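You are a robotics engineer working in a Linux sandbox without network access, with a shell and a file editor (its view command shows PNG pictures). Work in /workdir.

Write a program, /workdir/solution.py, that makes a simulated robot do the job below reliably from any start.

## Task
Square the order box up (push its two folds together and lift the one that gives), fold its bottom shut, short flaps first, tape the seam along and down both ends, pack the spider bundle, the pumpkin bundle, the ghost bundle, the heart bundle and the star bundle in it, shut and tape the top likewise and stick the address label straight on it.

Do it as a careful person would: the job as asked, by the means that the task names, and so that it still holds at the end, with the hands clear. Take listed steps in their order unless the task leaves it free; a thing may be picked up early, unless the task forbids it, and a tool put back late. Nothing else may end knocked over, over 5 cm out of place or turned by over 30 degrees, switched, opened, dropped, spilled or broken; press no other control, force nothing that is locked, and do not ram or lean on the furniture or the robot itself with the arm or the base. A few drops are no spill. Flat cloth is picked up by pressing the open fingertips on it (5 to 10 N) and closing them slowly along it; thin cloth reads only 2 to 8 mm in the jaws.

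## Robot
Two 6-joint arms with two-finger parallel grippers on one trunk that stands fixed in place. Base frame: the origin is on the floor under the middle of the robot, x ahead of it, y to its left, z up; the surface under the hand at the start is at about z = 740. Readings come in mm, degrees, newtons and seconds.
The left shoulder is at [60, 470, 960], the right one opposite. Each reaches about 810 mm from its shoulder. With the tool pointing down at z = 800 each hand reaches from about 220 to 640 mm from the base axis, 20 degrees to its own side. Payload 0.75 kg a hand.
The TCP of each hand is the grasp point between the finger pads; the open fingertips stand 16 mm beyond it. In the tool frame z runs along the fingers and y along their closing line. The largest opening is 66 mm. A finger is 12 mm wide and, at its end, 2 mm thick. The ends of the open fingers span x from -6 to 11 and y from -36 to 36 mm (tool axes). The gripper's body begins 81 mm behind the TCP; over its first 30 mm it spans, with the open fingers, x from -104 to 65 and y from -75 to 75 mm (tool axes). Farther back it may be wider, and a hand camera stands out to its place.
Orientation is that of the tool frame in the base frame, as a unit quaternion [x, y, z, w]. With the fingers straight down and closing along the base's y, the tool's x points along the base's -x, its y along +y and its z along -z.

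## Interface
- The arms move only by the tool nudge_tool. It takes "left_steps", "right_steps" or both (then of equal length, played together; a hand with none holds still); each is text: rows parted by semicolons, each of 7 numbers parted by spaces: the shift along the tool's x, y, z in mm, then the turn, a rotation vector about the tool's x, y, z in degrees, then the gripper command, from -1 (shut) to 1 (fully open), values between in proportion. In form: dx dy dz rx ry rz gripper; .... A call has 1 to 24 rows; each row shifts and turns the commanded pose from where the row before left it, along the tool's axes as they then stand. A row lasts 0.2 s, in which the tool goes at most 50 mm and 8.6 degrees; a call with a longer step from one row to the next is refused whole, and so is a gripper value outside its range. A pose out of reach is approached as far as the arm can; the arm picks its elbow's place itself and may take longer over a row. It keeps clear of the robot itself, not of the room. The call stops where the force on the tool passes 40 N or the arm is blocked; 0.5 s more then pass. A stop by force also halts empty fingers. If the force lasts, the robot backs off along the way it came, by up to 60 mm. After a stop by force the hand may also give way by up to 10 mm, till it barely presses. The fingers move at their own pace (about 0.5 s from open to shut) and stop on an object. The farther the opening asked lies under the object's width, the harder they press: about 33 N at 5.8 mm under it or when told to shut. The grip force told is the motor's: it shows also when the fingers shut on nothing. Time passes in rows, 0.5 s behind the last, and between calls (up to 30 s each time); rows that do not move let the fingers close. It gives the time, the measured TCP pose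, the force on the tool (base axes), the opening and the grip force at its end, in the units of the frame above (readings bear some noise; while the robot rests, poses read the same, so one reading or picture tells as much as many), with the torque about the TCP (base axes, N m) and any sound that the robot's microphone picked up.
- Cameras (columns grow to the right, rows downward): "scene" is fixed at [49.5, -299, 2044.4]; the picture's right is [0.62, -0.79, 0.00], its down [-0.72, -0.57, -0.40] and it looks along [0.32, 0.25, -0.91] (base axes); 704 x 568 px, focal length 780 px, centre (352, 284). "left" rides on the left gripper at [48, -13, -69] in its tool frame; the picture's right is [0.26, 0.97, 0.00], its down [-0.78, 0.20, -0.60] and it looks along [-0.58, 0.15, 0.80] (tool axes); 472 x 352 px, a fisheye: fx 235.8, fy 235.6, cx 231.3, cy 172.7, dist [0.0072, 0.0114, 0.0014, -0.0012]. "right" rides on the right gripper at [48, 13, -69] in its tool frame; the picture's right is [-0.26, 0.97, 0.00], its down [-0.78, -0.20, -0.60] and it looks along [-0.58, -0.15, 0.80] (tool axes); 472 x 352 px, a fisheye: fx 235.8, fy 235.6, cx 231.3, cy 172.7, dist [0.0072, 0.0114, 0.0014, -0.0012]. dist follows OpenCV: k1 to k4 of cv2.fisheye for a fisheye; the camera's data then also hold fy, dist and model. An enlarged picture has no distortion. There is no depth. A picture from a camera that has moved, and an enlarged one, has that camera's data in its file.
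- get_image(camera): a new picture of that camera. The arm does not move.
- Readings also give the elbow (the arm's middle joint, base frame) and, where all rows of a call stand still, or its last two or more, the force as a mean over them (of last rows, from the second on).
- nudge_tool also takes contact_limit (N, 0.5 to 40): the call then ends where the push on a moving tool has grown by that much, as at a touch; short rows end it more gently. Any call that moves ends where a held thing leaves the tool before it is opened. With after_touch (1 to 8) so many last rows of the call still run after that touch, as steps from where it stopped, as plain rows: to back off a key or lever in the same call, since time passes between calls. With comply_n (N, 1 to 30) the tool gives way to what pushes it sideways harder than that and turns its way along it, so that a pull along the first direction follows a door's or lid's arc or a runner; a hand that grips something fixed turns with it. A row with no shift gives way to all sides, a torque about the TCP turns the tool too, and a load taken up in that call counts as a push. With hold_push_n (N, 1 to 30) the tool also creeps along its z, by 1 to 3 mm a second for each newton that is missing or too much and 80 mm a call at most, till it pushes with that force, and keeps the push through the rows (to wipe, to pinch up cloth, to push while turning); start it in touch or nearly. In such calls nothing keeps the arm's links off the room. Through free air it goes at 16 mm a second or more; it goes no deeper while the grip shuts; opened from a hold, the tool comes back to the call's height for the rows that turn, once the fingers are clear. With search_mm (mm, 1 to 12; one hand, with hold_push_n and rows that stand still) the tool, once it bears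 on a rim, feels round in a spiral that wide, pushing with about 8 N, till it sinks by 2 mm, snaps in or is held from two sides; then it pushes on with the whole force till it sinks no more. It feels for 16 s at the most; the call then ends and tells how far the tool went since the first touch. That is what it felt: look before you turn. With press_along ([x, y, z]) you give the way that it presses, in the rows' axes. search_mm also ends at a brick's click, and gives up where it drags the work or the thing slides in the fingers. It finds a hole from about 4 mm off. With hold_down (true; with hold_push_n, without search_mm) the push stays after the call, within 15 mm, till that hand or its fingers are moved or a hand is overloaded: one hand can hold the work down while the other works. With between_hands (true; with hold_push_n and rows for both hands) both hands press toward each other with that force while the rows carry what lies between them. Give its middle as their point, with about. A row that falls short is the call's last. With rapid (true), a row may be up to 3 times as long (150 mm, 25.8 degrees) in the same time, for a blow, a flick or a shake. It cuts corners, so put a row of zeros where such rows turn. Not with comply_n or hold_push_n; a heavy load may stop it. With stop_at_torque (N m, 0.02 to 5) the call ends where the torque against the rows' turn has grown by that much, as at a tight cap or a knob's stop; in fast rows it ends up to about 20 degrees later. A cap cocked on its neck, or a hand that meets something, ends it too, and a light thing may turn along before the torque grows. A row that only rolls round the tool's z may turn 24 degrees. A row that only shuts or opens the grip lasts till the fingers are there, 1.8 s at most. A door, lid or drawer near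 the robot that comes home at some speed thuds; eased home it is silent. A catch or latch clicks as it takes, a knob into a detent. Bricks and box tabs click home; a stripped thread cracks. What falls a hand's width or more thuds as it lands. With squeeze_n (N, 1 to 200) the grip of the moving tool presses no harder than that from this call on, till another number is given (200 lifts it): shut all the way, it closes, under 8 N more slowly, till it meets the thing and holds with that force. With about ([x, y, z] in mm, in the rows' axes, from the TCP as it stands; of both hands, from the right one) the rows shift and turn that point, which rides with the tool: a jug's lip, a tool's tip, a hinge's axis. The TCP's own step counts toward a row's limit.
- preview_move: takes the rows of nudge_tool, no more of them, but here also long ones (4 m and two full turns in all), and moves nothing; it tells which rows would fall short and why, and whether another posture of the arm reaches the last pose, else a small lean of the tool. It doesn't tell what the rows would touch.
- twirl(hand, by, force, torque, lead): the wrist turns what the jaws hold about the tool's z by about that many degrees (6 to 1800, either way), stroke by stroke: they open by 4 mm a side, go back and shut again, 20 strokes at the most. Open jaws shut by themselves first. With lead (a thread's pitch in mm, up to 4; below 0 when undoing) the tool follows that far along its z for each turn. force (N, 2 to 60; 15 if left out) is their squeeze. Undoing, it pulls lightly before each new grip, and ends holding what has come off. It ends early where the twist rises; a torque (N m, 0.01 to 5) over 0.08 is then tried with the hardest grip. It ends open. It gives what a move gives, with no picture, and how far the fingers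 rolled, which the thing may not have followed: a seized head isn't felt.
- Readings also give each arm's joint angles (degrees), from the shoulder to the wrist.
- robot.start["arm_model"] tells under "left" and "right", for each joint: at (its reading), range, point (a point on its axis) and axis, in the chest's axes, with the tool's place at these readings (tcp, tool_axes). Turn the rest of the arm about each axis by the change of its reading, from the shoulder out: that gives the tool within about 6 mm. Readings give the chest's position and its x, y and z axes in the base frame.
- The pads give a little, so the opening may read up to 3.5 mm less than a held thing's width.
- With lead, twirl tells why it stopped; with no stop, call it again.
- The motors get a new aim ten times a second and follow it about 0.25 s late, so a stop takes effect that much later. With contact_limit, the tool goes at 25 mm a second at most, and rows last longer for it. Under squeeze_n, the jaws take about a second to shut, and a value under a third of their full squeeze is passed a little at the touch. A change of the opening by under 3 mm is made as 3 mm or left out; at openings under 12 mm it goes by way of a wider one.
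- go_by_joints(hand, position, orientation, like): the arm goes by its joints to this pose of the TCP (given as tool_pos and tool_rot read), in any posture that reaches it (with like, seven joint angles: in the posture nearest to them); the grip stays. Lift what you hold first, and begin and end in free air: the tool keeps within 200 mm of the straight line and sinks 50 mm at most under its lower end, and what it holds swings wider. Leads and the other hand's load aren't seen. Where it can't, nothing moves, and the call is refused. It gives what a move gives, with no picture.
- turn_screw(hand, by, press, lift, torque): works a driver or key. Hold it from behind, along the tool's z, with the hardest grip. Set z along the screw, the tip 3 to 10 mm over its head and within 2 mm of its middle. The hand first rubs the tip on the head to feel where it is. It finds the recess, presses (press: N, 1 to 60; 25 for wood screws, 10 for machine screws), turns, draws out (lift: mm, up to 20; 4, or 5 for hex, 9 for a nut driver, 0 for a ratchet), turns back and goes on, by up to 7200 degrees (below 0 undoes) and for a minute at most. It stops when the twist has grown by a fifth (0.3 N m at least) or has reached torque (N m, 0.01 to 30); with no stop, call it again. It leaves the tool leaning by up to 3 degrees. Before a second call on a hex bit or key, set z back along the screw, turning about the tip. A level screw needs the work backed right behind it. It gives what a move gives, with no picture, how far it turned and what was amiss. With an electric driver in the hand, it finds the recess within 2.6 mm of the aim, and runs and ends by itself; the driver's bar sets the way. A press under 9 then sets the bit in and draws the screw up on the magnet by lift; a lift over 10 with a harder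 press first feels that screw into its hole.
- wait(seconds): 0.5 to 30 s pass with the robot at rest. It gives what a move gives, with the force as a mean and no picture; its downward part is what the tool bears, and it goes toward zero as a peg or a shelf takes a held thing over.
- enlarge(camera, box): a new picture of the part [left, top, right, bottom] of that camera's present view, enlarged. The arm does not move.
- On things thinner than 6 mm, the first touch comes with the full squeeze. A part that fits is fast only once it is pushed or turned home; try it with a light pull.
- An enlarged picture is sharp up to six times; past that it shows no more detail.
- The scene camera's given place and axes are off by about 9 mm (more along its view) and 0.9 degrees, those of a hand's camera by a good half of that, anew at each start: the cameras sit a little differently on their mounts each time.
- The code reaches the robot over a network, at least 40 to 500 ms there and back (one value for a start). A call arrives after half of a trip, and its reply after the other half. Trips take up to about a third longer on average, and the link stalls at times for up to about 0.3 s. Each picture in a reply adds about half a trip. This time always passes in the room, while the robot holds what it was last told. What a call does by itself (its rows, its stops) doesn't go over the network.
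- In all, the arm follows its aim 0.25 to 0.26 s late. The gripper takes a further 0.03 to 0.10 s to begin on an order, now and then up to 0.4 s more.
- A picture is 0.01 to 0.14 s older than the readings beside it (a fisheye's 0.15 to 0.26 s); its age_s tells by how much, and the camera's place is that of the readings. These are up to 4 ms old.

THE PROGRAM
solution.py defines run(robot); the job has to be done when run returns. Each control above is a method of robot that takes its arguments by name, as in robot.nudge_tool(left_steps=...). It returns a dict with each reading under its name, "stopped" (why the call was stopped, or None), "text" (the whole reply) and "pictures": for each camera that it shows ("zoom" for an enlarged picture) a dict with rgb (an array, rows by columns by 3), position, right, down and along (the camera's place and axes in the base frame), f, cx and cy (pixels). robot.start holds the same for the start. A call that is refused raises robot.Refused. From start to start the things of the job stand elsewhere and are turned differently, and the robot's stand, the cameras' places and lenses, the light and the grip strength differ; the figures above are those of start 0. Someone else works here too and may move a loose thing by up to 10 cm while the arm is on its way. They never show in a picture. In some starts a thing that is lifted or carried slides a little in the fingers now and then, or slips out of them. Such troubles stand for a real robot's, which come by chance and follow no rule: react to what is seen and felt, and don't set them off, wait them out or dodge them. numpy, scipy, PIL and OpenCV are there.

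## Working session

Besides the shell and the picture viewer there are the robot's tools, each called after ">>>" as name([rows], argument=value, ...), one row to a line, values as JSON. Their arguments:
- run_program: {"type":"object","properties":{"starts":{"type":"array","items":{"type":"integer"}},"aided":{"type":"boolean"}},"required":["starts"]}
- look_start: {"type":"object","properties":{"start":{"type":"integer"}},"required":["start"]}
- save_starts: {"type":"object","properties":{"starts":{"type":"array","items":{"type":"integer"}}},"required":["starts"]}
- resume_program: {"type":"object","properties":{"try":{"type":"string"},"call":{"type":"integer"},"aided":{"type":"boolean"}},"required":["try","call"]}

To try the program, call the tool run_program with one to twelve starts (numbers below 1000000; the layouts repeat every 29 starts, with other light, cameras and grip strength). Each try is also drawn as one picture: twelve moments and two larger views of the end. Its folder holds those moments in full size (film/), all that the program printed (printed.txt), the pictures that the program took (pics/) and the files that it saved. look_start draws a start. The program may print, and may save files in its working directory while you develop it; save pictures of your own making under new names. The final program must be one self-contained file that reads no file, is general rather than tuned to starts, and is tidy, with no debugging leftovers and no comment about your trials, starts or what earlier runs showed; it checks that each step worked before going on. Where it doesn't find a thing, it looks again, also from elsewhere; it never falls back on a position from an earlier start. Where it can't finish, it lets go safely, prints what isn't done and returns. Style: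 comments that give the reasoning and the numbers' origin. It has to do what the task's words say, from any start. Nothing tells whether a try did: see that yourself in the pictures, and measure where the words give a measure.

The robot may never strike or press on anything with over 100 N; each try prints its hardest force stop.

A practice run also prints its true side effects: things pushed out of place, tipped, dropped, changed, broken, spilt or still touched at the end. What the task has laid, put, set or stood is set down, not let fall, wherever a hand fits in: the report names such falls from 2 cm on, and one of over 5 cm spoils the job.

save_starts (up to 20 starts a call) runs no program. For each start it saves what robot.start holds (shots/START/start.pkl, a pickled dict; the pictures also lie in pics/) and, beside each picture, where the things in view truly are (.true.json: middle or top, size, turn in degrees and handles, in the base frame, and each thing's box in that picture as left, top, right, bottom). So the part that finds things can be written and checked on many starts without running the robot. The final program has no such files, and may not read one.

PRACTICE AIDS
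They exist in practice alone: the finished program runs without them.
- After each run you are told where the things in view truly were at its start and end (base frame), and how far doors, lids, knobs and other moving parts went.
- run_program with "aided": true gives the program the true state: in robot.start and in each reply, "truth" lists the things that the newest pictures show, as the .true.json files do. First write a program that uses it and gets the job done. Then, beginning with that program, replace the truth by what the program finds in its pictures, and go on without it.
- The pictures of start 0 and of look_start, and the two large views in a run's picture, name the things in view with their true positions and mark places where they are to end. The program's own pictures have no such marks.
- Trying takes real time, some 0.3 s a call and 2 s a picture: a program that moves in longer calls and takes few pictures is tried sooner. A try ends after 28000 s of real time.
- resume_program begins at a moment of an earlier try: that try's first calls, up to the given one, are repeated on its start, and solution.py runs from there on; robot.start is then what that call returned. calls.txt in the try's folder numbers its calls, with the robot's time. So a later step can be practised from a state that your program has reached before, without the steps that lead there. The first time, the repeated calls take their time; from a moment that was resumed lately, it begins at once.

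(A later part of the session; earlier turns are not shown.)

View /workdir/runs/070_start12/film.png

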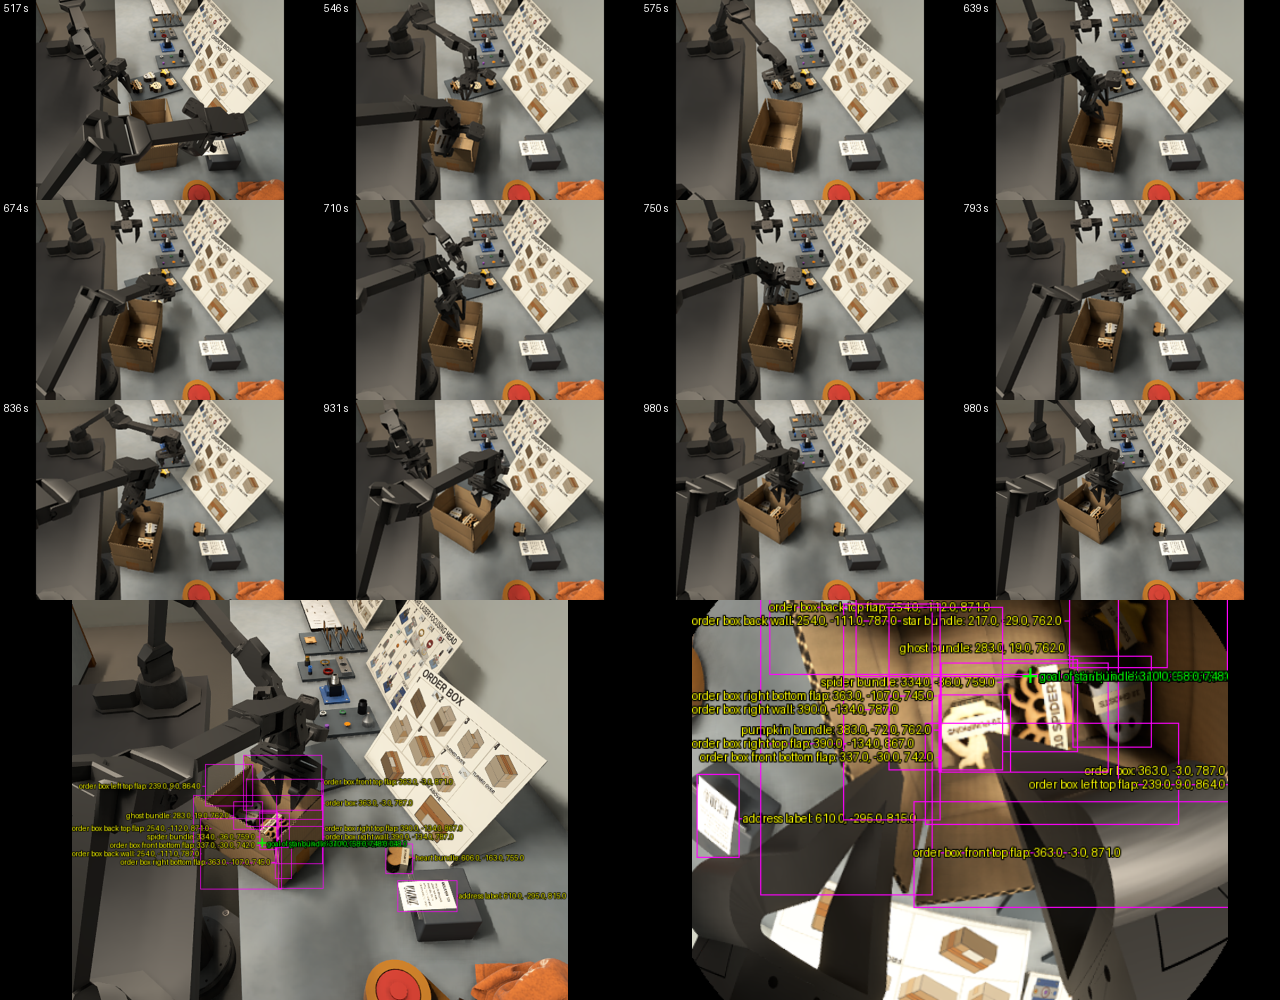

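```bash
cd /workdir && ls && wc -l src/*.py dev/hooks.py && cat build.sh && cat dev/hooks.py
```

```text
__pycache__
build.sh
dev
lg
mont.py
pics
rl
runs
shots
solution.py
src
start0
v
   209 src/1_base.py
   432 src/2_vision.py
   257 src/3_motion.py
   131 src/4_things.py
   175 src/5_poses.py
   749 src/6_job.py
   113 dev/hooks.py
  2066 total
#!/bin/sh
# ./build.sh [extra dev files]: src + dev hooks -> solution.py ;  ./build.sh final: src alone
cd /workdir
if [ "$1" = final ]; then cat src/*.py > solution.py; else cat src/*.py dev/hooks.py "$@" > solution.py; fi
python3 -m py_compile solution.py


# ================================================================ development hooks
import pickle, glob, os, time, io, traceback
np.set_printoptions(precision=1, suppress=True, linewidth=220)
DEV = dict(stop=None, extra=None, overlay=False)
_G = globals()
class _P(pickle.Pickler):
    def persistent_id(s, o): return o.__name__ if isinstance(o, type) and _G.get(o.__name__) is o and o.__module__ == Pose.__module__ else None
class _U(pickle.Unpickler):
    def persistent_load(s, n): return _G[n]
def dump(o, f):
    with open(f, 'wb') as h: _P(h).dump(o)
def undump(f): return _U(open(f, 'rb')).load()
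def log(*a):
    with open('log.txt', 'a') as f: print(Spy.n, *a, file=f)
def say(*a):
    log(*a); print(Spy.n, *a)
class Spy:
    n = 0; truth = {}; last = None
    def __init__(s, robot):
        s.robot, s.start, s.Refused = robot, robot.start, robot.Refused
        s.take(robot.start)
    def take(s, r):
        if r.get('truth'): Spy.truth = {t['name']: t for t in r['truth']}
        Spy.last = r
    def __getattr__(s, name):
        def call(**kw):
            r = getattr(s.robot, name)(**kw); Spy.n += 1; s.take(r)
            for line in r['text'].split('\n'):
                if re.search(r'heard|short|stopped:|blocked|reach', line) and not line.startswith('stops so'): log('  !!', line[:200])
            if r['stopped']: log('  STOP', r['stopped'][:150])
            return r
        return call
def true_box():
    T = Spy.truth; A, B = [], []
    ang = ' '.join('%s=%.0f' % (''.join(w[0] for w in n.split()[2:3 if 'wall' in n else 4]), t['now']) for n, t in sorted(T.items()) if n.startswith('order box') and 'now' in t)
    if 'order box' not in T: return ang
    t = T['order box']
    return 'front %s yaw %s tilt %s %s' % (np.array(t['centre']), t['yaw'], t['tilt'], ang)
def overlay(view, solids, name):
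    im = np.clip(view.rgb, 0, 255).astype(np.uint8); im[view.free < 1, 2] //= 2
    line = outline_of(solids, view, view.eye, 5)
    for p in line.pixel: cv2.circle(im, tuple(p.round().astype(int)), 1, (0, 255, 0), -1)
    cv2.imwrite(name, im[..., ::-1])
_fit_box = fit_box
def fit_box(rig, box, views, *a, **kw):
    f = _fit_box(rig, box, views, *a, **kw); place = rig.x[42:]
    log('  fit', '+'.join(v.camera[0] for v in views), 'ok ' if f.good else 'BAD', f.points, '%.2f s%.0f' % (f.share, f.surprise), place, 'shear %.0f' % box.shear, box.flaps.round(),
        '| wall', box.panels(place).middle[0], '| true', true_box())
    for v in views: overlay(v, box.panels(place), 'fit_%03d_%s.jpg' % (Spy.n, v.camera[0]))
    return f
_play = Motion.play
def play(self, paths, touching):
    try: _play(self, paths, touching)
    finally:
        fr = [f.name for f in traceback.extract_stack() if f.name not in ('go', 'play', 'run', '<module>')][-2:]
        log('/'.join(fr), ' | '.join('%s %s err %s F %s w %.0f q %s' % (h[0], a.pose.p.round().astype(int), a.pose.p - a.aim.p, a.force.round().astype(int), a.width, a.q.round().astype(int)) for h, a in self.arm.items() if h in paths))
Motion.play = play
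def save(job, k):
    r = job.call('wait', seconds=0.5) if 'left_tool_pos' not in Spy.last else Spy.last
    dump(({n: v for n, v in vars(job).items() if n != 'robot'}, k, Spy.n, r['right_tool_pos']), 'state_%d_%.1f.pkl' % (Spy.n, r['time']))
def run(robot):
    spy, k = Spy(robot), 0
    if robot.start.get('time', 1) > 0.01:
        fs = [f for f in glob.glob('/workdir/runs/*/state_[0-9]*_*.[0-9].pkl') if abs(float(f.split('_')[-1][:-4]) - robot.start['time']) < 6]
        f = min(sorted(fs, reverse=True), key=lambda f: norm(np.array(undump(f)[3]) - robot.start['right_tool_pos']) + abs(float(f.split('_')[-1][:-4]) - robot.start['time']))
        state, k, Spy.n, p = undump(f)
        print('mismatch', np.array(p) - robot.start['right_tool_pos'], robot.start['time'])
        job = Job.__new__(Job); vars(job).update(state, robot=spy); say('resumed', f)
    else:
        job = Job(spy)
    _G['JOB'] = job; marks = []
    if DEV.get('first'): DEV['first'](job)
    for k, (name, step) in list(enumerate(job.steps()))[k:]:
        log('=====', k, name); t = time.time()
        try: step()
        except Exception as e:
            say('FAILED', name, repr(e), [(f.name, f.lineno) for f in traceback.extract_tb(e.__traceback__)][-4:]); break
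        save(job, k + 1); marks.append('%d@%d' % (k + 1, Spy.n))
        if k == DEV['stop']: break
    else: marks.append('DONE')
    if DEV['extra']: DEV['extra'](job)
    print(' '.join(marks))
def peek(tag=''):
    """truth only: a scene picture whose truth is logged"""
    if 'truth' in Spy.last:
        JOB.call('get_image', camera='scene'); log('  peek', tag, true_box())
def shot(view, solids):
    overlay(view, solids, 'fit_%03d_%s.jpg' % (Spy.n, view.camera[0]))
def true_thing(name):
    t = Spy.truth.get(name)
    return t and (t['centre'], t.get('handles'), t['yaw'], t['tilt'])
def true_roller(job):
    if 'truth' not in Spy.last: return ''
    JOB.call('get_image', camera='scene'); t = Spy.truth.get('red tape gun'); b = Spy.truth.get('order box')
    if not t or not b: return 'unseen'
    c, h = np.array(t['centre'], float), np.array(t['handles'][0], float)
    d = unit(c - h); gy = -job.arm['right'].pose.R[:, 1]; gz = unit(np.cross(d, gy)); gx = turn(-10.3 * gz) @ d
    r = c + 141.5 * gx - 50.5 * np.cross(gz, gx)
    top = job.top; u = heading(b['yaw']); u = u * np.sign(u @ top.u); e = np.cross(Z, u); m = np.array(b['centre']); m = m + 76.75 * e * np.sign((top.c - m) @ e) + 48 * Z
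    return 'true %s boxoff %s' % ((r - m) @ np.column_stack([u, e, Z]), (m - top.c - 5.25 * Z) @ np.column_stack([u, e, Z]))
def shot_bundle(view, bundle, place, z):
    im = np.clip(view.rgb, 0, 255).astype(np.uint8); im[view.free < 1, 2] //= 2
    P = np.c_[bundle.outline, np.zeros(len(bundle.outline))] @ spin(2, place[2]).T + [*place[:2], z]
    cv2.polylines(im, [view.pixels(P).round().astype(np.int32)], True, (0, 255, 0), 1)
    cv2.imwrite('fit_%03d_%s.jpg' % (Spy.n, view.camera[0]), im[..., ::-1])
def true_in_box(job, name):
    t, b = Spy.truth.get(name), Spy.truth.get('order box')
    if not t or not b: return 'unseen'
    top = job.top; u = heading(b['yaw']); u = u * np.sign(u @ top.u); e = np.cross(Z, u); m = np.array(b['centre']); m = m + 76.75 * e * np.sign((top.c - m) @ e)
    d = np.array(t['centre']) - m
    return 'u %.0f e %.0f z %s yaw %.0f tilt %s' % (d @ u, d @ e, t['foot_top_z'], t['yaw'] - yaw_of(u), t['tilt'])
```

```bash
cd /workdir && cat src/6_job.py
```

```text
# ---------------------------------------------------------------- the job

def both(poses):
    """A list of poses for both hands, as a path for each."""
    return {hand: [pair[hand] for pair in poses] for hand in HANDS}


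def carried(pose, old, new):
    """Where a pose gets to when what it belongs to slides from one place (x, y, yaw) to another."""
    R = spin(2, new[2] - old[2])
    return pose.but(p=R @ (pose.p - [*old[:2], 0]) + [*new[:2], 0], R=R @ pose.R)


def grid(*ranges):
    return np.array(list(itertools.product(*ranges)), float)


def rim(place, u, e, z=TABLE + 5):
    """Points along a rectangle that spans these ranges of u and e."""
    site, t = Site.of(place, z), np.linspace(0, 1, 11)[:, None]
    corners = [site.at(a, b, 0) for a, b in zip(np.repeat(u, 2), (*e, *e[::-1]))]
    return np.vstack([a + (b - a) * t for a, b in zip(corners, corners[1:] + corners[:1])])


class Job(Motion):
    def __init__(self, robot):
        super().__init__(robot, Rig())
        self.box = Box()
        self.board = self.gun = self.label = self.table_edge = self.stand = None

    # ------------------------------------------------------------ looking

    @property
    def place(self):
        return self.rig.x[Rig.PART['box']]

    @place.setter
    def place(self, place):
        self.rig.x[Rig.PART['box']] = place

    @property
    def top(self):
        return Site.of(self.place, self.box.middle(self.place)[2] + SHORT_HINGE)

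    def things(self):
        return ROOM.plus(self.box.panels(self.place))

    def neighbours(self):
        near = Solids.of([PLATE, FAR_SIDE])
        for solids, place in ((BOARD.plus(BUNDLE_ZONE), self.board), (GUN, self.gun), (FEEDER.plus(LABEL), self.label)):
            near = near.plus(at_place(solids, place))
        return near

    def to(self, **poses):
        for hand, pose in poses.items():
            self.travel(hand, pose, self.things())

    def park(self, *hands):
        """Out to the sides, where the arms hide least from the scene camera."""
        self.to(**{hand: Pose(np.array([270, 660 * SIDE[hand], 1000]), frame(-Z, y=Y), OPEN) for hand in hands})

    def look_from(self, hand, target, distance, **wishes):
        self.to(**{hand: self.vantage(hand, target, distance, self.things(), **wishes)})
        return self.view(hand)

    def look(self, *cameras, **doubts):
        """Fit the box in pictures from these cameras; tells whether it was found."""
        views = [self.view(camera, self.box.middle(self.place)) for camera in cameras]
        return fit_box(self.rig, self.box, views, **doubts).good

    def see(self, *cameras, **doubts):
        if not self.look(*cameras, **doubts):
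            raise Trouble('the box does not look as it should')

    def survey(self):
        self.place = 450, -100, -90
        self.park(*HANDS)
        overview = self.view('scene')
        self.place, score = find_flat_box([overview])
        self.look('scene', shear=0.1, flaps=0.3, tilt=0.2)
        views = {'scene': [overview]}
        for hand in HANDS:
            views[hand] = [self.look_from(hand, self.box.middle(self.place), distance, wish=wish) for wish, distance in (
                ((50, 60, 90), 420), ((-40, 40, -80), 330), ((0, 90, 0), 380), ((-60, 80, 40), 330))]
            target = np.array([440, 190, 770] if hand == 'left' else [470, -420, 780])
            views[hand].append(self.look_from(hand, target, 400, steep=65))
            self.rig.see_fingers(views[hand])
            for view in views[hand][:4]:
                view.eye = self.rig.eye(view)
                fit_box(self.rig, self.box, [view], shear=0.1, flaps=0.3, tilt=0.2)
            if hand == 'left':
                self.park(hand)
        overview.eye, left, right = self.rig.eye(overview), views['left'][-1], views['right'][-1]
        left.eye, right.eye = self.rig.eye(left), self.rig.eye(right)
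        self.table_edge = find_table_edge([overview])
        self.board, a = find_board([overview, left], at_place(FLAT_BOX, self.place))
        self.gun, b = find_gun([overview, right])
        self.label, c = find_label([overview, right])
        say('edge', self.table_edge, 'board', self.board, 'gun', self.gun, 'label', self.label, 'scores', np.array([score, a, b, c]) * 100)

    # ------------------------------------------------------------ choosing places

    def ease(self, poses, things=None, load=None):
        """How well the hands do at these (hand, pose): degrees to spare in the joints, or mm to the things if fewer."""
        worst = math.inf
        for hand, pose in poses:
            q = self.rig.joints(hand, pose)
            if q is None:
                return -50
            worst = min(worst, spare(q), q[2] - 22)      # the elbow is as good as straight at 22 degrees
            if things is not None:
                middles, radii = balls(hand, q + self.rig.x[Rig.PART[hand][:6]], pose.gap or 0, load)
                worst = min(worst, (things.distance(middles[:-7]) - radii[:-7]).min())
        return worst

    def room_for_box(self, place, near):
        """How far the standing box would be from its neighbours; its middle also stays well over the table."""
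        return min(near.distance(rim(place, (-114, 114), (-79, 79))).min() - 8, (place[0] - self.table_edge - 70) / 2)

    def best_place(self, ease_at, wish, *ranges):
        """The place for the standing box where it has room and the hands do best; of good ones, the nearest to a wish."""
        near, best = self.neighbours(), (-math.inf, None)
        for place in sorted(grid(*ranges), key=lambda place: norm(place - wish)):
            score, far = min(self.room_for_box(place, near), 14), norm(place - wish) / 30
            if score - far > best[0]:
                best = max(best, (min(score, ease_at(place, near)) - far, place), key=lambda found: found[0])
        say('place', ease_at.__qualname__.split('.')[1], best[1], 'room %.0f ease %.0f' % (self.room_for_box(best[1], near), ease_at(best[1], near)))
        return best[1]

    def choose_stand(self, z):
        """Where to shut flaps that are hinged at height z. The left hand's reach to the far flap is what limits it."""
        def ease_at(place, near):
            top = Site.of(place, z)
            poses = [(hand, on_short_flap(top, hand, angle, off)) for hand in HANDS for angle, off in ((0, 18), (90, 0), (70, 30))]
            poses += [(hand, on_long_flap(top, hand, angle)) for hand in HANDS for angle in (0, 90)]
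            poses += [('right', between_short_flaps(top, 100, 33)), *astride_short_flaps(top, 15, 95).items()]
            if z > TABLE + 120:
                poses += [('right', on_upper_flap(Site.of(place, TABLE + 140), 90, -10, -8, 0))]
            return self.ease(poses, near)

        return self.best_place(ease_at, [355, -105, -38], range(310, 421, 10), range(-180, -39, 10), range(-56, -20, 7))

    def choose_taping(self):
        """Where to tape. The right hand's reach to the left end, with the gun laid back, is what limits it."""
        def ease_at(place, near):
            top = Site.of(place, self.top.c[2])
            gun = [with_roller(top, HANGING, *point) for point in ((150, 30), (140, -52, -6), (-135, 10, 66), (-135, -52, 66), (-215, -10, 20))]
            hands = [('left', beside_seam(top, 0)), ('left', across_seam(top, 0)), *at_corners(top._replace(c=top.at(0, 0, -35)), out=20).items()]
            return min(self.ease([('right', pose) for pose in gun], near, gun_balls(HANGING)), self.ease(hands, near))

        return self.best_place(ease_at, [375, -110, -28], range(325, 436, 10), range(-180, -49, 10), range(-49, -6, 7))

    def choose_packing(self):
        """Only the left hand reaches the board, and only the right one gets into the box at all the leans needed.
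        So the box needs a place on the right, and beside it a spot where the bundles change hands."""
        near, upright = self.neighbours(), Box.upright()

        def box_score(place):
            room = self.room_for_box(place, near)
            poses = [*by_short_flaps(Site.of(place, TABLE + 91)).items()]
            poses += [('right', in_slot(place, bundle.slot).moved(up * Z)) for bundle in BUNDLES for up in (0, 190)]
            return min(room, self.ease(poses)) if room > -10 else room - 50

        def at_spot(hand, spot, flip=0):
            return hand, at_bundle(Site.of(spot + [0, 0, flip], TABLE + BUNDLE_HEIGHT), PACKING_LEAN)

        spots = []
        for spot in grid(range(300, 461, 20), range(-120, 81, 20), range(0, 360, 30)):
            room = min(near.distance(np.array([*spot[:2], TABLE + 5])) - 48, spot[0] - self.table_edge - 50)
            if room > -5:
                poses = [at_spot('right', spot), max((at_spot('left', spot, flip) for flip in (0, 180)), key=lambda pose: self.ease([pose]))]
                spots.append((min(room, self.ease(poses, near)), spot, poses))
        spots = sorted(spots, key=lambda spot: -spot[0])[:150]
        hands = [[balls(hand, self.rig.joints(hand, pose), OPEN) for hand, pose in poses] for score, _, poses in spots if score > -50]
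        middles, radii = (np.array([np.concatenate([hand[k] for hand in pair]) for pair in hands]) for k in (0, 1))

        def with_spot(place):
            score = box_score(place)
            if score < -10:
                return score, place, spots[0][1]
            panels = upright.panels(place)
            free = np.minimum((panels.distance(middles) - radii).min(1) - 8, [
                panels.distance(np.array([*spot[:2], TABLE + 20])) - 50 for _, spot, _ in spots[:len(hands)]])
            scores = np.minimum(free, [spot[0] for spot in spots[:len(hands)]])
            return min(score, scores.max()), place, spots[scores.argmax()][1]

        score, self.packing, self.spot = max(map(with_spot, grid(range(320, 461, 20), range(-290, -149, 20), range(-120, -49, 10))),
                                             key=lambda found: min(found[0], 12) - norm(found[1] - [390, -200, -90]) / 40)
        say('packing', self.packing, self.spot, score)

    def flap_slant(self, place):
        """The slant at which the right hand best takes the lying tube by its flap, and how well it does."""
        middle, end = Site.of(place, TABLE + CARD + HALF_WIDE), Site.of(self.stand, TABLE + 140)
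        near = self.neighbours()
        ease = {slant: self.ease([('right', pose) for pose in (
            on_upper_flap(middle, 0, -20, 12, slant), on_upper_flap(middle, 0, 30, 12, slant),
            on_upper_flap(end, 90, -10, -8, slant))], near) for slant in (0, 15, 30)}
        slant = max(ease, key=lambda slant: min(ease[slant], 8) - slant / 100)
        return slant, ease[slant]

    # ------------------------------------------------------------ squaring

    def make_room(self):
        """Slide the flat box, under the right fingertips, to where the hands fit in at its folds."""
        near = self.neighbours()

        def room(place):
            return near.distance(rim(place, (-112, 262), (-122, 122))).min()

        def score(place):
            flat = Site.of(place, TABLE)
            # The left wall leans out over the neighbours while it is bent past square.
            least = min(room(place) - 4, near.distance(rim(place, (-185, -184), (-122, 122), TABLE + 45)).min() - 4,
                        (flat.at(75, 0, 0)[0] - self.table_edge - 100) / 2, 10)
            if least > -30:
                least = min(least, self.ease(at_folds(flat, 15, (3, 3)).items(), near))
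            return min(least, self.flap_slant(place)[1]) if least > -15 else least

        for _ in range(3):
            old, now = self.place.copy(), score(self.place)
            middle = Site.of(old, 0).at(75, 0, 0)
            places = [np.array([*(middle + [dx, dy, 0] - 75 * heading(yaw))[:2], yaw])
                      for dx in range(-75, 76, 15) for dy in range(-60, 61, 15) for yaw in range(-126, -73, 6)] if now < 4 else []
            worth = [score(place) - norm((place - old) * [1, 1, 2]) / 60 for place in places]
            ways = (np.linspace(old, places[k], 9) for k in np.argsort(worth)[::-1] if worth[k] > now + 2)
            way = next((way for way in ways if min(map(room, way)) > min(room(old) - 1, 3)), None)
            say('room', old, now, None if way is None else (way[-1], score(way[-1])))
            if way is None:
                return
            spot = Site.of(old, TABLE + 10).at(140, 0, 0)
            away = unit(level(spot - SHOULDER['right']))
            press = Pose(spot, frame(leaning((-away, 12)), x=-away), OPEN)
            self.to(right=press.moved(110 * Z))
            self.see('right', 'scene', moved=(6, 2), shear=0.1)
            press = carried(press, old, self.place)
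            way = np.linspace(self.place, way[-1], 9)
            self.go(right=press.moved(15 * Z))
            self.go(mm=8, touching=True, right=[carried(press, way[0], place).but(push=-9 * Z) for place in way])
            self.place = way[-1]
            self.go(right=[self.arm['right'].aim.but(push=ZERO).moved(up * Z) for up in (5, 130)])
            self.see('right', 'scene', moved=(30, 12), shear=0.1)

    def open_folds(self, seam):
        """Push the folds together and lift the right one. Tells whether it gave."""
        left, right = self.arm['left'], self.arm['right']
        self.to(**at_folds(Site.of(self.place, TABLE), 15, (100, 100)))
        self.see('left', 'right', moved=(4, 1), shear=0.1)
        flat = Site.of(self.place, TABLE)
        self.go(**both([at_folds(flat, 15, (up, up)) for up in (80, 15)]))
        # The right tip has to find the seam between two layers of card, so the table's height is felt first.
        self.go(mm=5, touching=True, **{hand: pose.but(push=-6 * Z) for hand, pose in at_folds(flat, 15, (0, 0)).items()})
        table = np.array([left.pose.p[2], right.pose.p[2]]) - TABLE

        def tips(out, push, lift=0):
            """The left tip stays on the table, where it cannot ride up over its fold."""
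            poses = at_folds(flat, out, table + (0, seam + lift), push)
            return {**poses, 'left': poses['left'].but(push=poses['left'].push - 5 * Z)}

        self.go(mm=5, right=tips(12, 0, 5)['right'])
        self.go(mm=4, right=tips(7, 0)['right'])
        self.settle('right')
        self.go(mm=3, touching=True, left=tips(0, 4)['left'])
        self.go(mm=3, touching=True, right=tips(-3, 0)['right'])
        # The creases buckle under some 25 N. The readings are led to 29 N, since the robot stops at 40.
        push = 10
        for _ in range(3):
            self.go(mm=3, touching=True, **tips(0, push))
            push = min(push + 0.6 * (29 - (right.force - left.force) @ flat.u / 2), 32)
        span = norm(right.pose.p - left.pose.p)
        peek()
        self.go(mm=4, touching=True, **tips(0, push, 25))
        peek()
        log('span', span - norm(right.pose.p - left.pose.p))
        self.go(mm=6, touching=True, left=tips(0, push)['left'], right=tips(-6, push, 60)['right'])
< truncated lines 275-480 >
        self.hold_gun(HANGING)
        self.drift = self.sunk = ZERO
        self.to(right=with_roller(self.top, self.grasp, 110, 70))
        self.go(right=with_roller(self.top, self.grasp, 100, 35))
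        self.see_gun(9, 4)
        self.go(right=with_roller(self.top, self.grasp, 100, 28))
        self.see_gun(4, 2)
        self.go(right=[with_roller(self.top, self.grasp, *point) for point in ((150, 30), (145, -45, -6))])

    def tape_first(self):
        wall = HALF_LONG + CARD + ROLLER_RADIUS
        self.roll(wall + 10, -50, -6)
        self.twist_gun(6)
        for z in (-52, -28, -4):
            self.roll(wall, z, 0, (-4, 0))
        self.roll(wall + 2, 28)
        self.roll(90, 28)
        self.see_gun(4, 3)
        for u in (88, 52):
            self.roll(u, 12, push=(0, -4.5))

    def tape_rest(self):
        top = self.top
        self.go(mm=10, touching=True, left=[across_seam(top, 0), across_seam(top, 45)])
        self.go(left=beside_seam(top, 40))
        self.go(mm=8, touching=True, left=[beside_seam(top, 0), beside_seam(top, 0, 17)])
        self.look('scene', moved=(6, 2), flaps=1)
        for u, lean in ((10, 8), (-30, 15), (-70, 25), (-102, 35)):
            self.roll(u, 12, lean, (0, -4.5))

    def tape_end(self):
        wall = HALF_LONG + CARD + ROLLER_RADIUS
        self.roll(-108, 26, 50)
        self.twist_gun(0)
        self.roll(-wall - 10, 18, 62)
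        self.roll(-wall - 8, 2, 66)
        self.twist_gun(-6)
        for z in (-10, -30, -52):
            self.roll(-wall, z, 61, (4.5, 0))
        self.view('scene', self.top.c)

    def tape_cut(self):
        wall = HALF_LONG + CARD + ROLLER_RADIUS
        top = self.top
        for lean in (48, 38, 28):
            self.roll(-wall, -52, lean, (3, 0))
        self.roll(-wall - 30, -50, 30)
        self.roll(-wall - 100, -10, 20)
        self.roll(-wall - 70, 70)
        self.go(mm=10, left=[beside_seam(top, 0), beside_seam(top, 60)])

    def put_gun_back(self):
        arm = self.arm['right']
        self.to(right=laying_gun(self.gun, HANG).moved(130 * Z).but(gap=0))
        self.go(mm=10, right=laying_gun(self.gun, HANG).moved(40 * Z))
        self.go(mm=6, touching=True, right=[laying_gun(self.gun, hang) for hang in np.linspace(HANG, 0, 7)])
        peek(); log('gun', self.gun, true_thing('red tape gun'))
        self.grip(right=54)
        arm.load, arm.contact = None, ZERO
        self.go(right=at_handle(self.gun, 130))
        peek(); log('gun', self.gun, true_thing('red tape gun'))
        self.look_from('left', self.top.at(-HALF_LONG, 0, -20), 170, steep=5)

    def take_corners(self, z, force, slope):
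        self.to(**at_corners(Site.of(self.place, z + 60), 50, 0, slope))
        self.see('left', 'right', 'scene', moved=(6, 2), flaps=2)
        site = Site.of(self.place, z)
        self.go(**at_corners(site, 20, 0, slope))
        self.settle(*HANDS, mm=3)
        self.go(mm=4, touching=True, rest=2, **both([at_corners(site, 0, 0, slope), at_corners(site, 0, force, slope)]))

    def leave_corners(self, site, slope, rolled, up):
        self.go(mm=5, touching=True, **at_corners(site, 5, 0, slope, rolled))
        self.go(mm=12, **both([at_corners(site._replace(c=site.c + rise * Z), 35, 0, slope, rolled) for rise in (5, up)]))

    def slide_box(self, new):
        """Shift the box between both hands, when its flaps are folded and give no hold."""
        if norm((new - self.place) * [1, 1, 2]) < 10:
            return
        z = self.top.c[2] - 35
        self.take_corners(z, 6, 50)
        self.go(mm=6, deg=2, touching=True, **both([at_corners(Site.of(place, z), 0, 6) for place in np.linspace(self.place, new, 4)]))
        self.leave_corners(Site.of(new, z), 50, 0, 90)
        self.place = new
        self.see('left', 'right', 'scene', moved=(15, 6), flaps=4)

    def turn_over(self):
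        """Hold the box between both hands and roll it over in the air, where its flaps swing clear of all."""
        new = np.array([390, -200, -90.0])
        # The corners are taken about where the box balances, 99 mm up now and 70 mm up afterwards.
        self.take_corners(TABLE + 99, 10, 32)
        peek()
        start, high, end = np.r_[self.place, TABLE + 99], np.array([385, -105, -60, 985.0]), np.r_[new + [0, 0, 2 * DIAGONAL], TABLE + 67]
        up = [(start + (high - start) * [t, t, t, min(1, 2 * t + 0.2)], 0) for t in np.linspace(0, 1, 9)]
        over = [(high, rolled) for rolled in range(10, 181, 10)]
        down = [(high + (end - high) * [t, t, t, 0.8 * t * t], 180) for t in np.linspace(0, 1, 9)[1:]] + [(end, 180)]
        for part in (up, over[:9], over[9:], down):
            self.go(mm=12, deg=4, touching=True, **both([at_corners(Site.of(at[:3], at[3]), 0, 13, 32 if rolled < 90 else 52, rolled) for at, rolled in part]))
            peek()
        self.leave_corners(Site.of(end[:3], end[3]), 52, 180, 130)
        self.box.far_flaps, self.box.flaps, self.place = 90, np.zeros(4), new
        self.see('left', 'right', 'scene', moved=(20, 8), flaps=4)

    # ------------------------------------------------------------ packing

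    def carry_open_box(self, new):
        """Lift it a little by its short flaps and set it down at the new place."""
        if norm(new - self.place) < 10:
            return
        self.to(**{hand: pose.but(gap=50) for hand, pose in by_short_flaps(self.top, 75).items()})
        self.see('left', 'right', 'scene', moved=(4, 1))
        old, poses = self.place.copy(), by_short_flaps(self.top)
        self.go(mm=10, touching=True, **poses)
        self.grip(left=0, right=0)
        path = [(old, 14)] + [(place, 14) for place in np.linspace(old, new, 6)[1:]] + [(new, -1)]
        self.go(mm=10, deg=4, touching=True, **{hand: [carried(pose, old, place).moved(up * Z) for place, up in path] for hand, pose in poses.items()})
        peek()
        self.grip(left=50, right=50)
        self.place = new
        self.go(mm=12, **by_short_flaps(self.top, 75))
        self.see('left', 'right', 'scene', moved=(15, 6), flaps=6)

    def locate_bundles(self, bundles):
        """Their places and the heights of their tops, which depend on whether they lie on the board or on the table."""
        self.park(*HANDS)
        view = self.view('scene', np.array([*self.board[:2], TABLE + 30]))
        for bundle, place in find_bundles([view], bundles, self.board, BOARD_TOP + BUNDLE_HEIGHT).items():
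            on_board = at_place(BOARD, self.board).distance(np.array([*place[:2], TABLE + 5])) < 5
            z = (BOARD_TOP if on_board else TABLE) + BUNDLE_HEIGHT
            self.bundles[bundle] = refine_bundle(view, bundle, place, z), z
            log('locate', bundle.name, self.bundles[bundle], true_thing(bundle.name + ' bundle'))

    def take_bundle(self, hand, bundle, place, grip):
        """grip gives the hand's pose for a place of the bundle. The hand's own camera has the last word."""
        arm, pose = self.arm[hand], grip(place)
        self.to(**{hand: pose.moved(-75 * pose.R[:, 2])})
        self.settle(hand, mm=3)
        view = self.view(hand)
        place = refine_bundle(view, bundle, place, pose.p[2] + GRIP_DEPTH)
        log('seen', bundle.name, place, true_thing(bundle.name + ' bundle')); shot_bundle(view, bundle, place, pose.p[2] + GRIP_DEPTH)
        pose = grip(place)
        self.go(mm=15, **{hand: pose.moved(-30 * pose.R[:, 2])})
        self.settle(hand)
        self.go(mm=8, **{hand: pose})
        self.grip(**{hand: 0})
        log('width', arm.width, true_thing(bundle.name + ' bundle'))
        arm.load = np.array([[0, 0, 3, 42.0]])
        self.go(mm=15, **{hand: arm.aim.moved(70 * Z)})
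        log('held', arm.width, true_thing(bundle.name + ' bundle'))

    def set_down(self, hand, pose, up):
        self.go(mm=15, touching=True, **{hand: pose.moved(15 * Z)})
        self.go(mm=5, touching=True, **{hand: pose})
        self.grip(**{hand: OPEN})
        self.arm[hand].load = None
        self.go(mm=15, **{hand: self.arm[hand].aim.moved(up * Z)})

    def hand_over(self, bundle, place, z):
        """The left hand brings a bundle to the spot, leaning as far as its reach asks for. Gives its place there."""
        things = Solids.of([PLATE]).plus(self.box.panels(self.place))

        def taking(place, flip, lean, tilt):
            return at_bundle(Site.of(place + [0, 0, bundle.closing + flip], z), lean, tilt)

        def leaving(flip, lean):
            return at_bundle(Site.of(self.spot + [0, 0, flip], TABLE + BUNDLE_HEIGHT - 1), lean).but(gap=0)

        def worth(flip, lean, tilt, spot_flip):
            """A tilt takes up some of the opening, which has only 11 mm to spare."""
            pose = taking(place, flip, lean, tilt)
            ease = self.ease([('left', pose), ('left', pose.moved(70 * Z)), ('left', leaving(spot_flip, lean))], things)
            return min(ease, 9) - abs(tilt) / 5 - abs(lean - PACKING_LEAN) / 20

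        flip, lean, tilt, spot_flip = max(itertools.product((0, 180), (0, 12, 23, 35), range(-20, 21, 5), (0, 180)), key=lambda how: worth(*how))
        log('how', flip, lean, tilt, spot_flip, worth(flip, lean, tilt, spot_flip))
        self.take_bundle('left', bundle, place, lambda place: taking(place, flip, lean, tilt))
        self.to(left=leaving(spot_flip, lean).moved(75 * Z))
        self.settle('left', mm=3)
        self.set_down('left', leaving(spot_flip, lean), 90)
        self.to(left=Pose(np.array([340, 280, 950.0]), frame(-Z, x=Y)))
        return self.spot + [0, 0, spot_flip - flip - bundle.closing]

    def stow(self, bundle, place):
        def grip(place):
            """A long bundle is taken off its middle, to keep it from the wall."""
            site = Site.of(place + [0, 0, bundle.closing + flip], TABLE + BUNDLE_HEIGHT)
            return at_bundle(site, PACKING_LEAN).moved(-max(0, bundle.length / 2 - 33) * site.e)

        flip = 180 * (cos(place[2] + bundle.closing - self.spot[2]) < 0)
        self.take_bundle('right', bundle, place, grip)
        self.to(right=in_slot(self.place, bundle.slot).moved(190 * Z).but(gap=0))
        self.see('right', 'scene', moved=(4, 1))
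        slot = in_slot(self.place, bundle.slot).but(gap=0)
        self.go(right=slot.moved(160 * Z))
        self.settle('right')
        self.go(mm=15, right=slot.moved(70 * Z))
        self.settle('right')
        self.set_down('right', slot, 190)
        peek(); log('stowed', true_in_box(self, bundle.name + ' bundle'))

    def pack(self, bundle):
        place, z = self.bundles[bundle]
        self.stow(bundle, self.hand_over(bundle, place, z))

    def ready_to_pack(self):
        self.choose_packing()
        self.carry_open_box(self.packing)
        self.bundles = {}
        self.locate_bundles(BUNDLES)

    # ------------------------------------------------------------ the label

    def choose_labelling(self):
        def ease_at(place, near):
            top = Site.of(place, self.top.c[2])
            label = label_site(top)
            poses = [('right', pinching(label, *point)) for point in ((-36, 3), (-20, 70), (-75, 15))]
            poses += [('left', on_label(label, u, e)) for u in (-50, 50) for e in (-22, 22)]
            poses += at_corners(top._replace(c=top.at(0, 0, -35)), out=20).items()
            fetching = [('right', pinching(Site.of(self.label, LABEL_HEIGHT), u, 0, gap=30)) for u in (-36, -65)]
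            return min(self.ease(poses, near), self.ease(fetching, self.box.panels(place)))

        return self.best_place(ease_at, self.place, range(325, 436, 10), range(-180, -29, 10), range(-70, -20, 7))

    def take_label(self):
        view = self.look_from('right', np.array([*self.label[:2], LABEL_HEIGHT]), 210, steep=60)
        self.label = refine_label(view, self.label, LABEL_HEIGHT)
        shot(view, at_place(LABEL, self.label)); log('label', self.label, true_thing('address label'))
        label = Site.of(self.label, LABEL_HEIGHT)
        self.to(right=pinching(label, -70, 60, gap=30))
        self.go(mm=15, right=pinching(label, -65, 0, gap=30))
        self.settle('right')
        self.view('right')
        self.go(mm=8, right=pinching(label, -36, 0, gap=30))
        self.grip(right=0)
        self.view('right'); peek(); log('label', true_thing('address label'))
        for u, up in ((-32, 25), (-25, 55), (-25, 110)):
            self.go(mm=6, touching=True, right=pinching(label, u, up))
            self.view('scene', label.c); log('label', true_thing('address label'))
        self.view('right')

    def lay_label(self):
        label = label_site(self.top)
        self.to(right=pinching(label, -10, 110), left=on_label(label, 110, 0, 60))
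        self.view('scene', label.c); self.view('left'); log('label', true_thing('address label'))
        for u, up in ((-14, 60), (-24, 40), (-32, 20), (-36, 3)):
            self.go(mm=6, touching=True, right=pinching(label, u, up))
            self.view('left'); log('label', true_thing('address label'))
        self.go(left=on_label(label, 15, 0, 15))
        self.go(mm=5, touching=True, left=[on_label(label, 15, 0), on_label(label, 15, 0, 0, 6)])
        self.go(rest=3, touching=True, right=pinching(label, -36, 9, gap=12))
        self.go(mm=6, touching=True, right=[pinching(label, u, up, gap=12) for u, up in ((-60, 9), (-80, 20))])
        self.view('scene', label.c); self.view('right'); log('label', true_thing('address label'))
        self.go(right=pinching(label, -120, 90, gap=12))
        self.go(mm=8, touching=True, left=[on_label(label, -50, 0, 0, 6), on_label(label, -50, 0, 15)])
        self.park('right')
        self.view('scene', label.c); log('label', true_thing('address label'))

    def steps(self):
        return [('find the things', self.survey), ('choose', lambda: setattr(self, 'stand', self.choose_stand(TABLE + 163.5))), ('room', self.make_room), ('square', self.square_up), ('stand', self.stand_up),
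                ('lock', self.lock_square), ('short', self.fold_short_flaps), ('long', self.fold_long_flaps),
                ('gun', self.take_gun), ('hold', self.hold_flaps), ('t0', self.tape_start), ('t1', self.tape_first), ('t2', self.tape_rest), ('t3', self.tape_end),
                ('cut', self.tape_cut), ('back', self.put_gun_back), ('turn', self.turn_over), ('ready', self.ready_to_pack),
                *[(bundle.name, lambda bundle=bundle: self.pack(bundle)) for bundle in BUNDLES],
                ('to stand', lambda: self.carry_open_box(self.choose_stand(self.top.c[2]))), ('short', self.fold_short_flaps), ('long', self.fold_long_flaps),
                ('slide', lambda: self.slide_box(self.choose_taping())),
                ('gun', self.take_gun), ('hold', self.hold_flaps), ('t0', self.tape_start), ('t1', self.tape_first), ('t2', self.tape_rest), ('t3', self.tape_end),
                ('cut', self.tape_cut), ('back', self.put_gun_back),
                ('slide', lambda: self.slide_box(self.choose_labelling())), ('label', self.take_label), ('lay', self.lay_label)]
```

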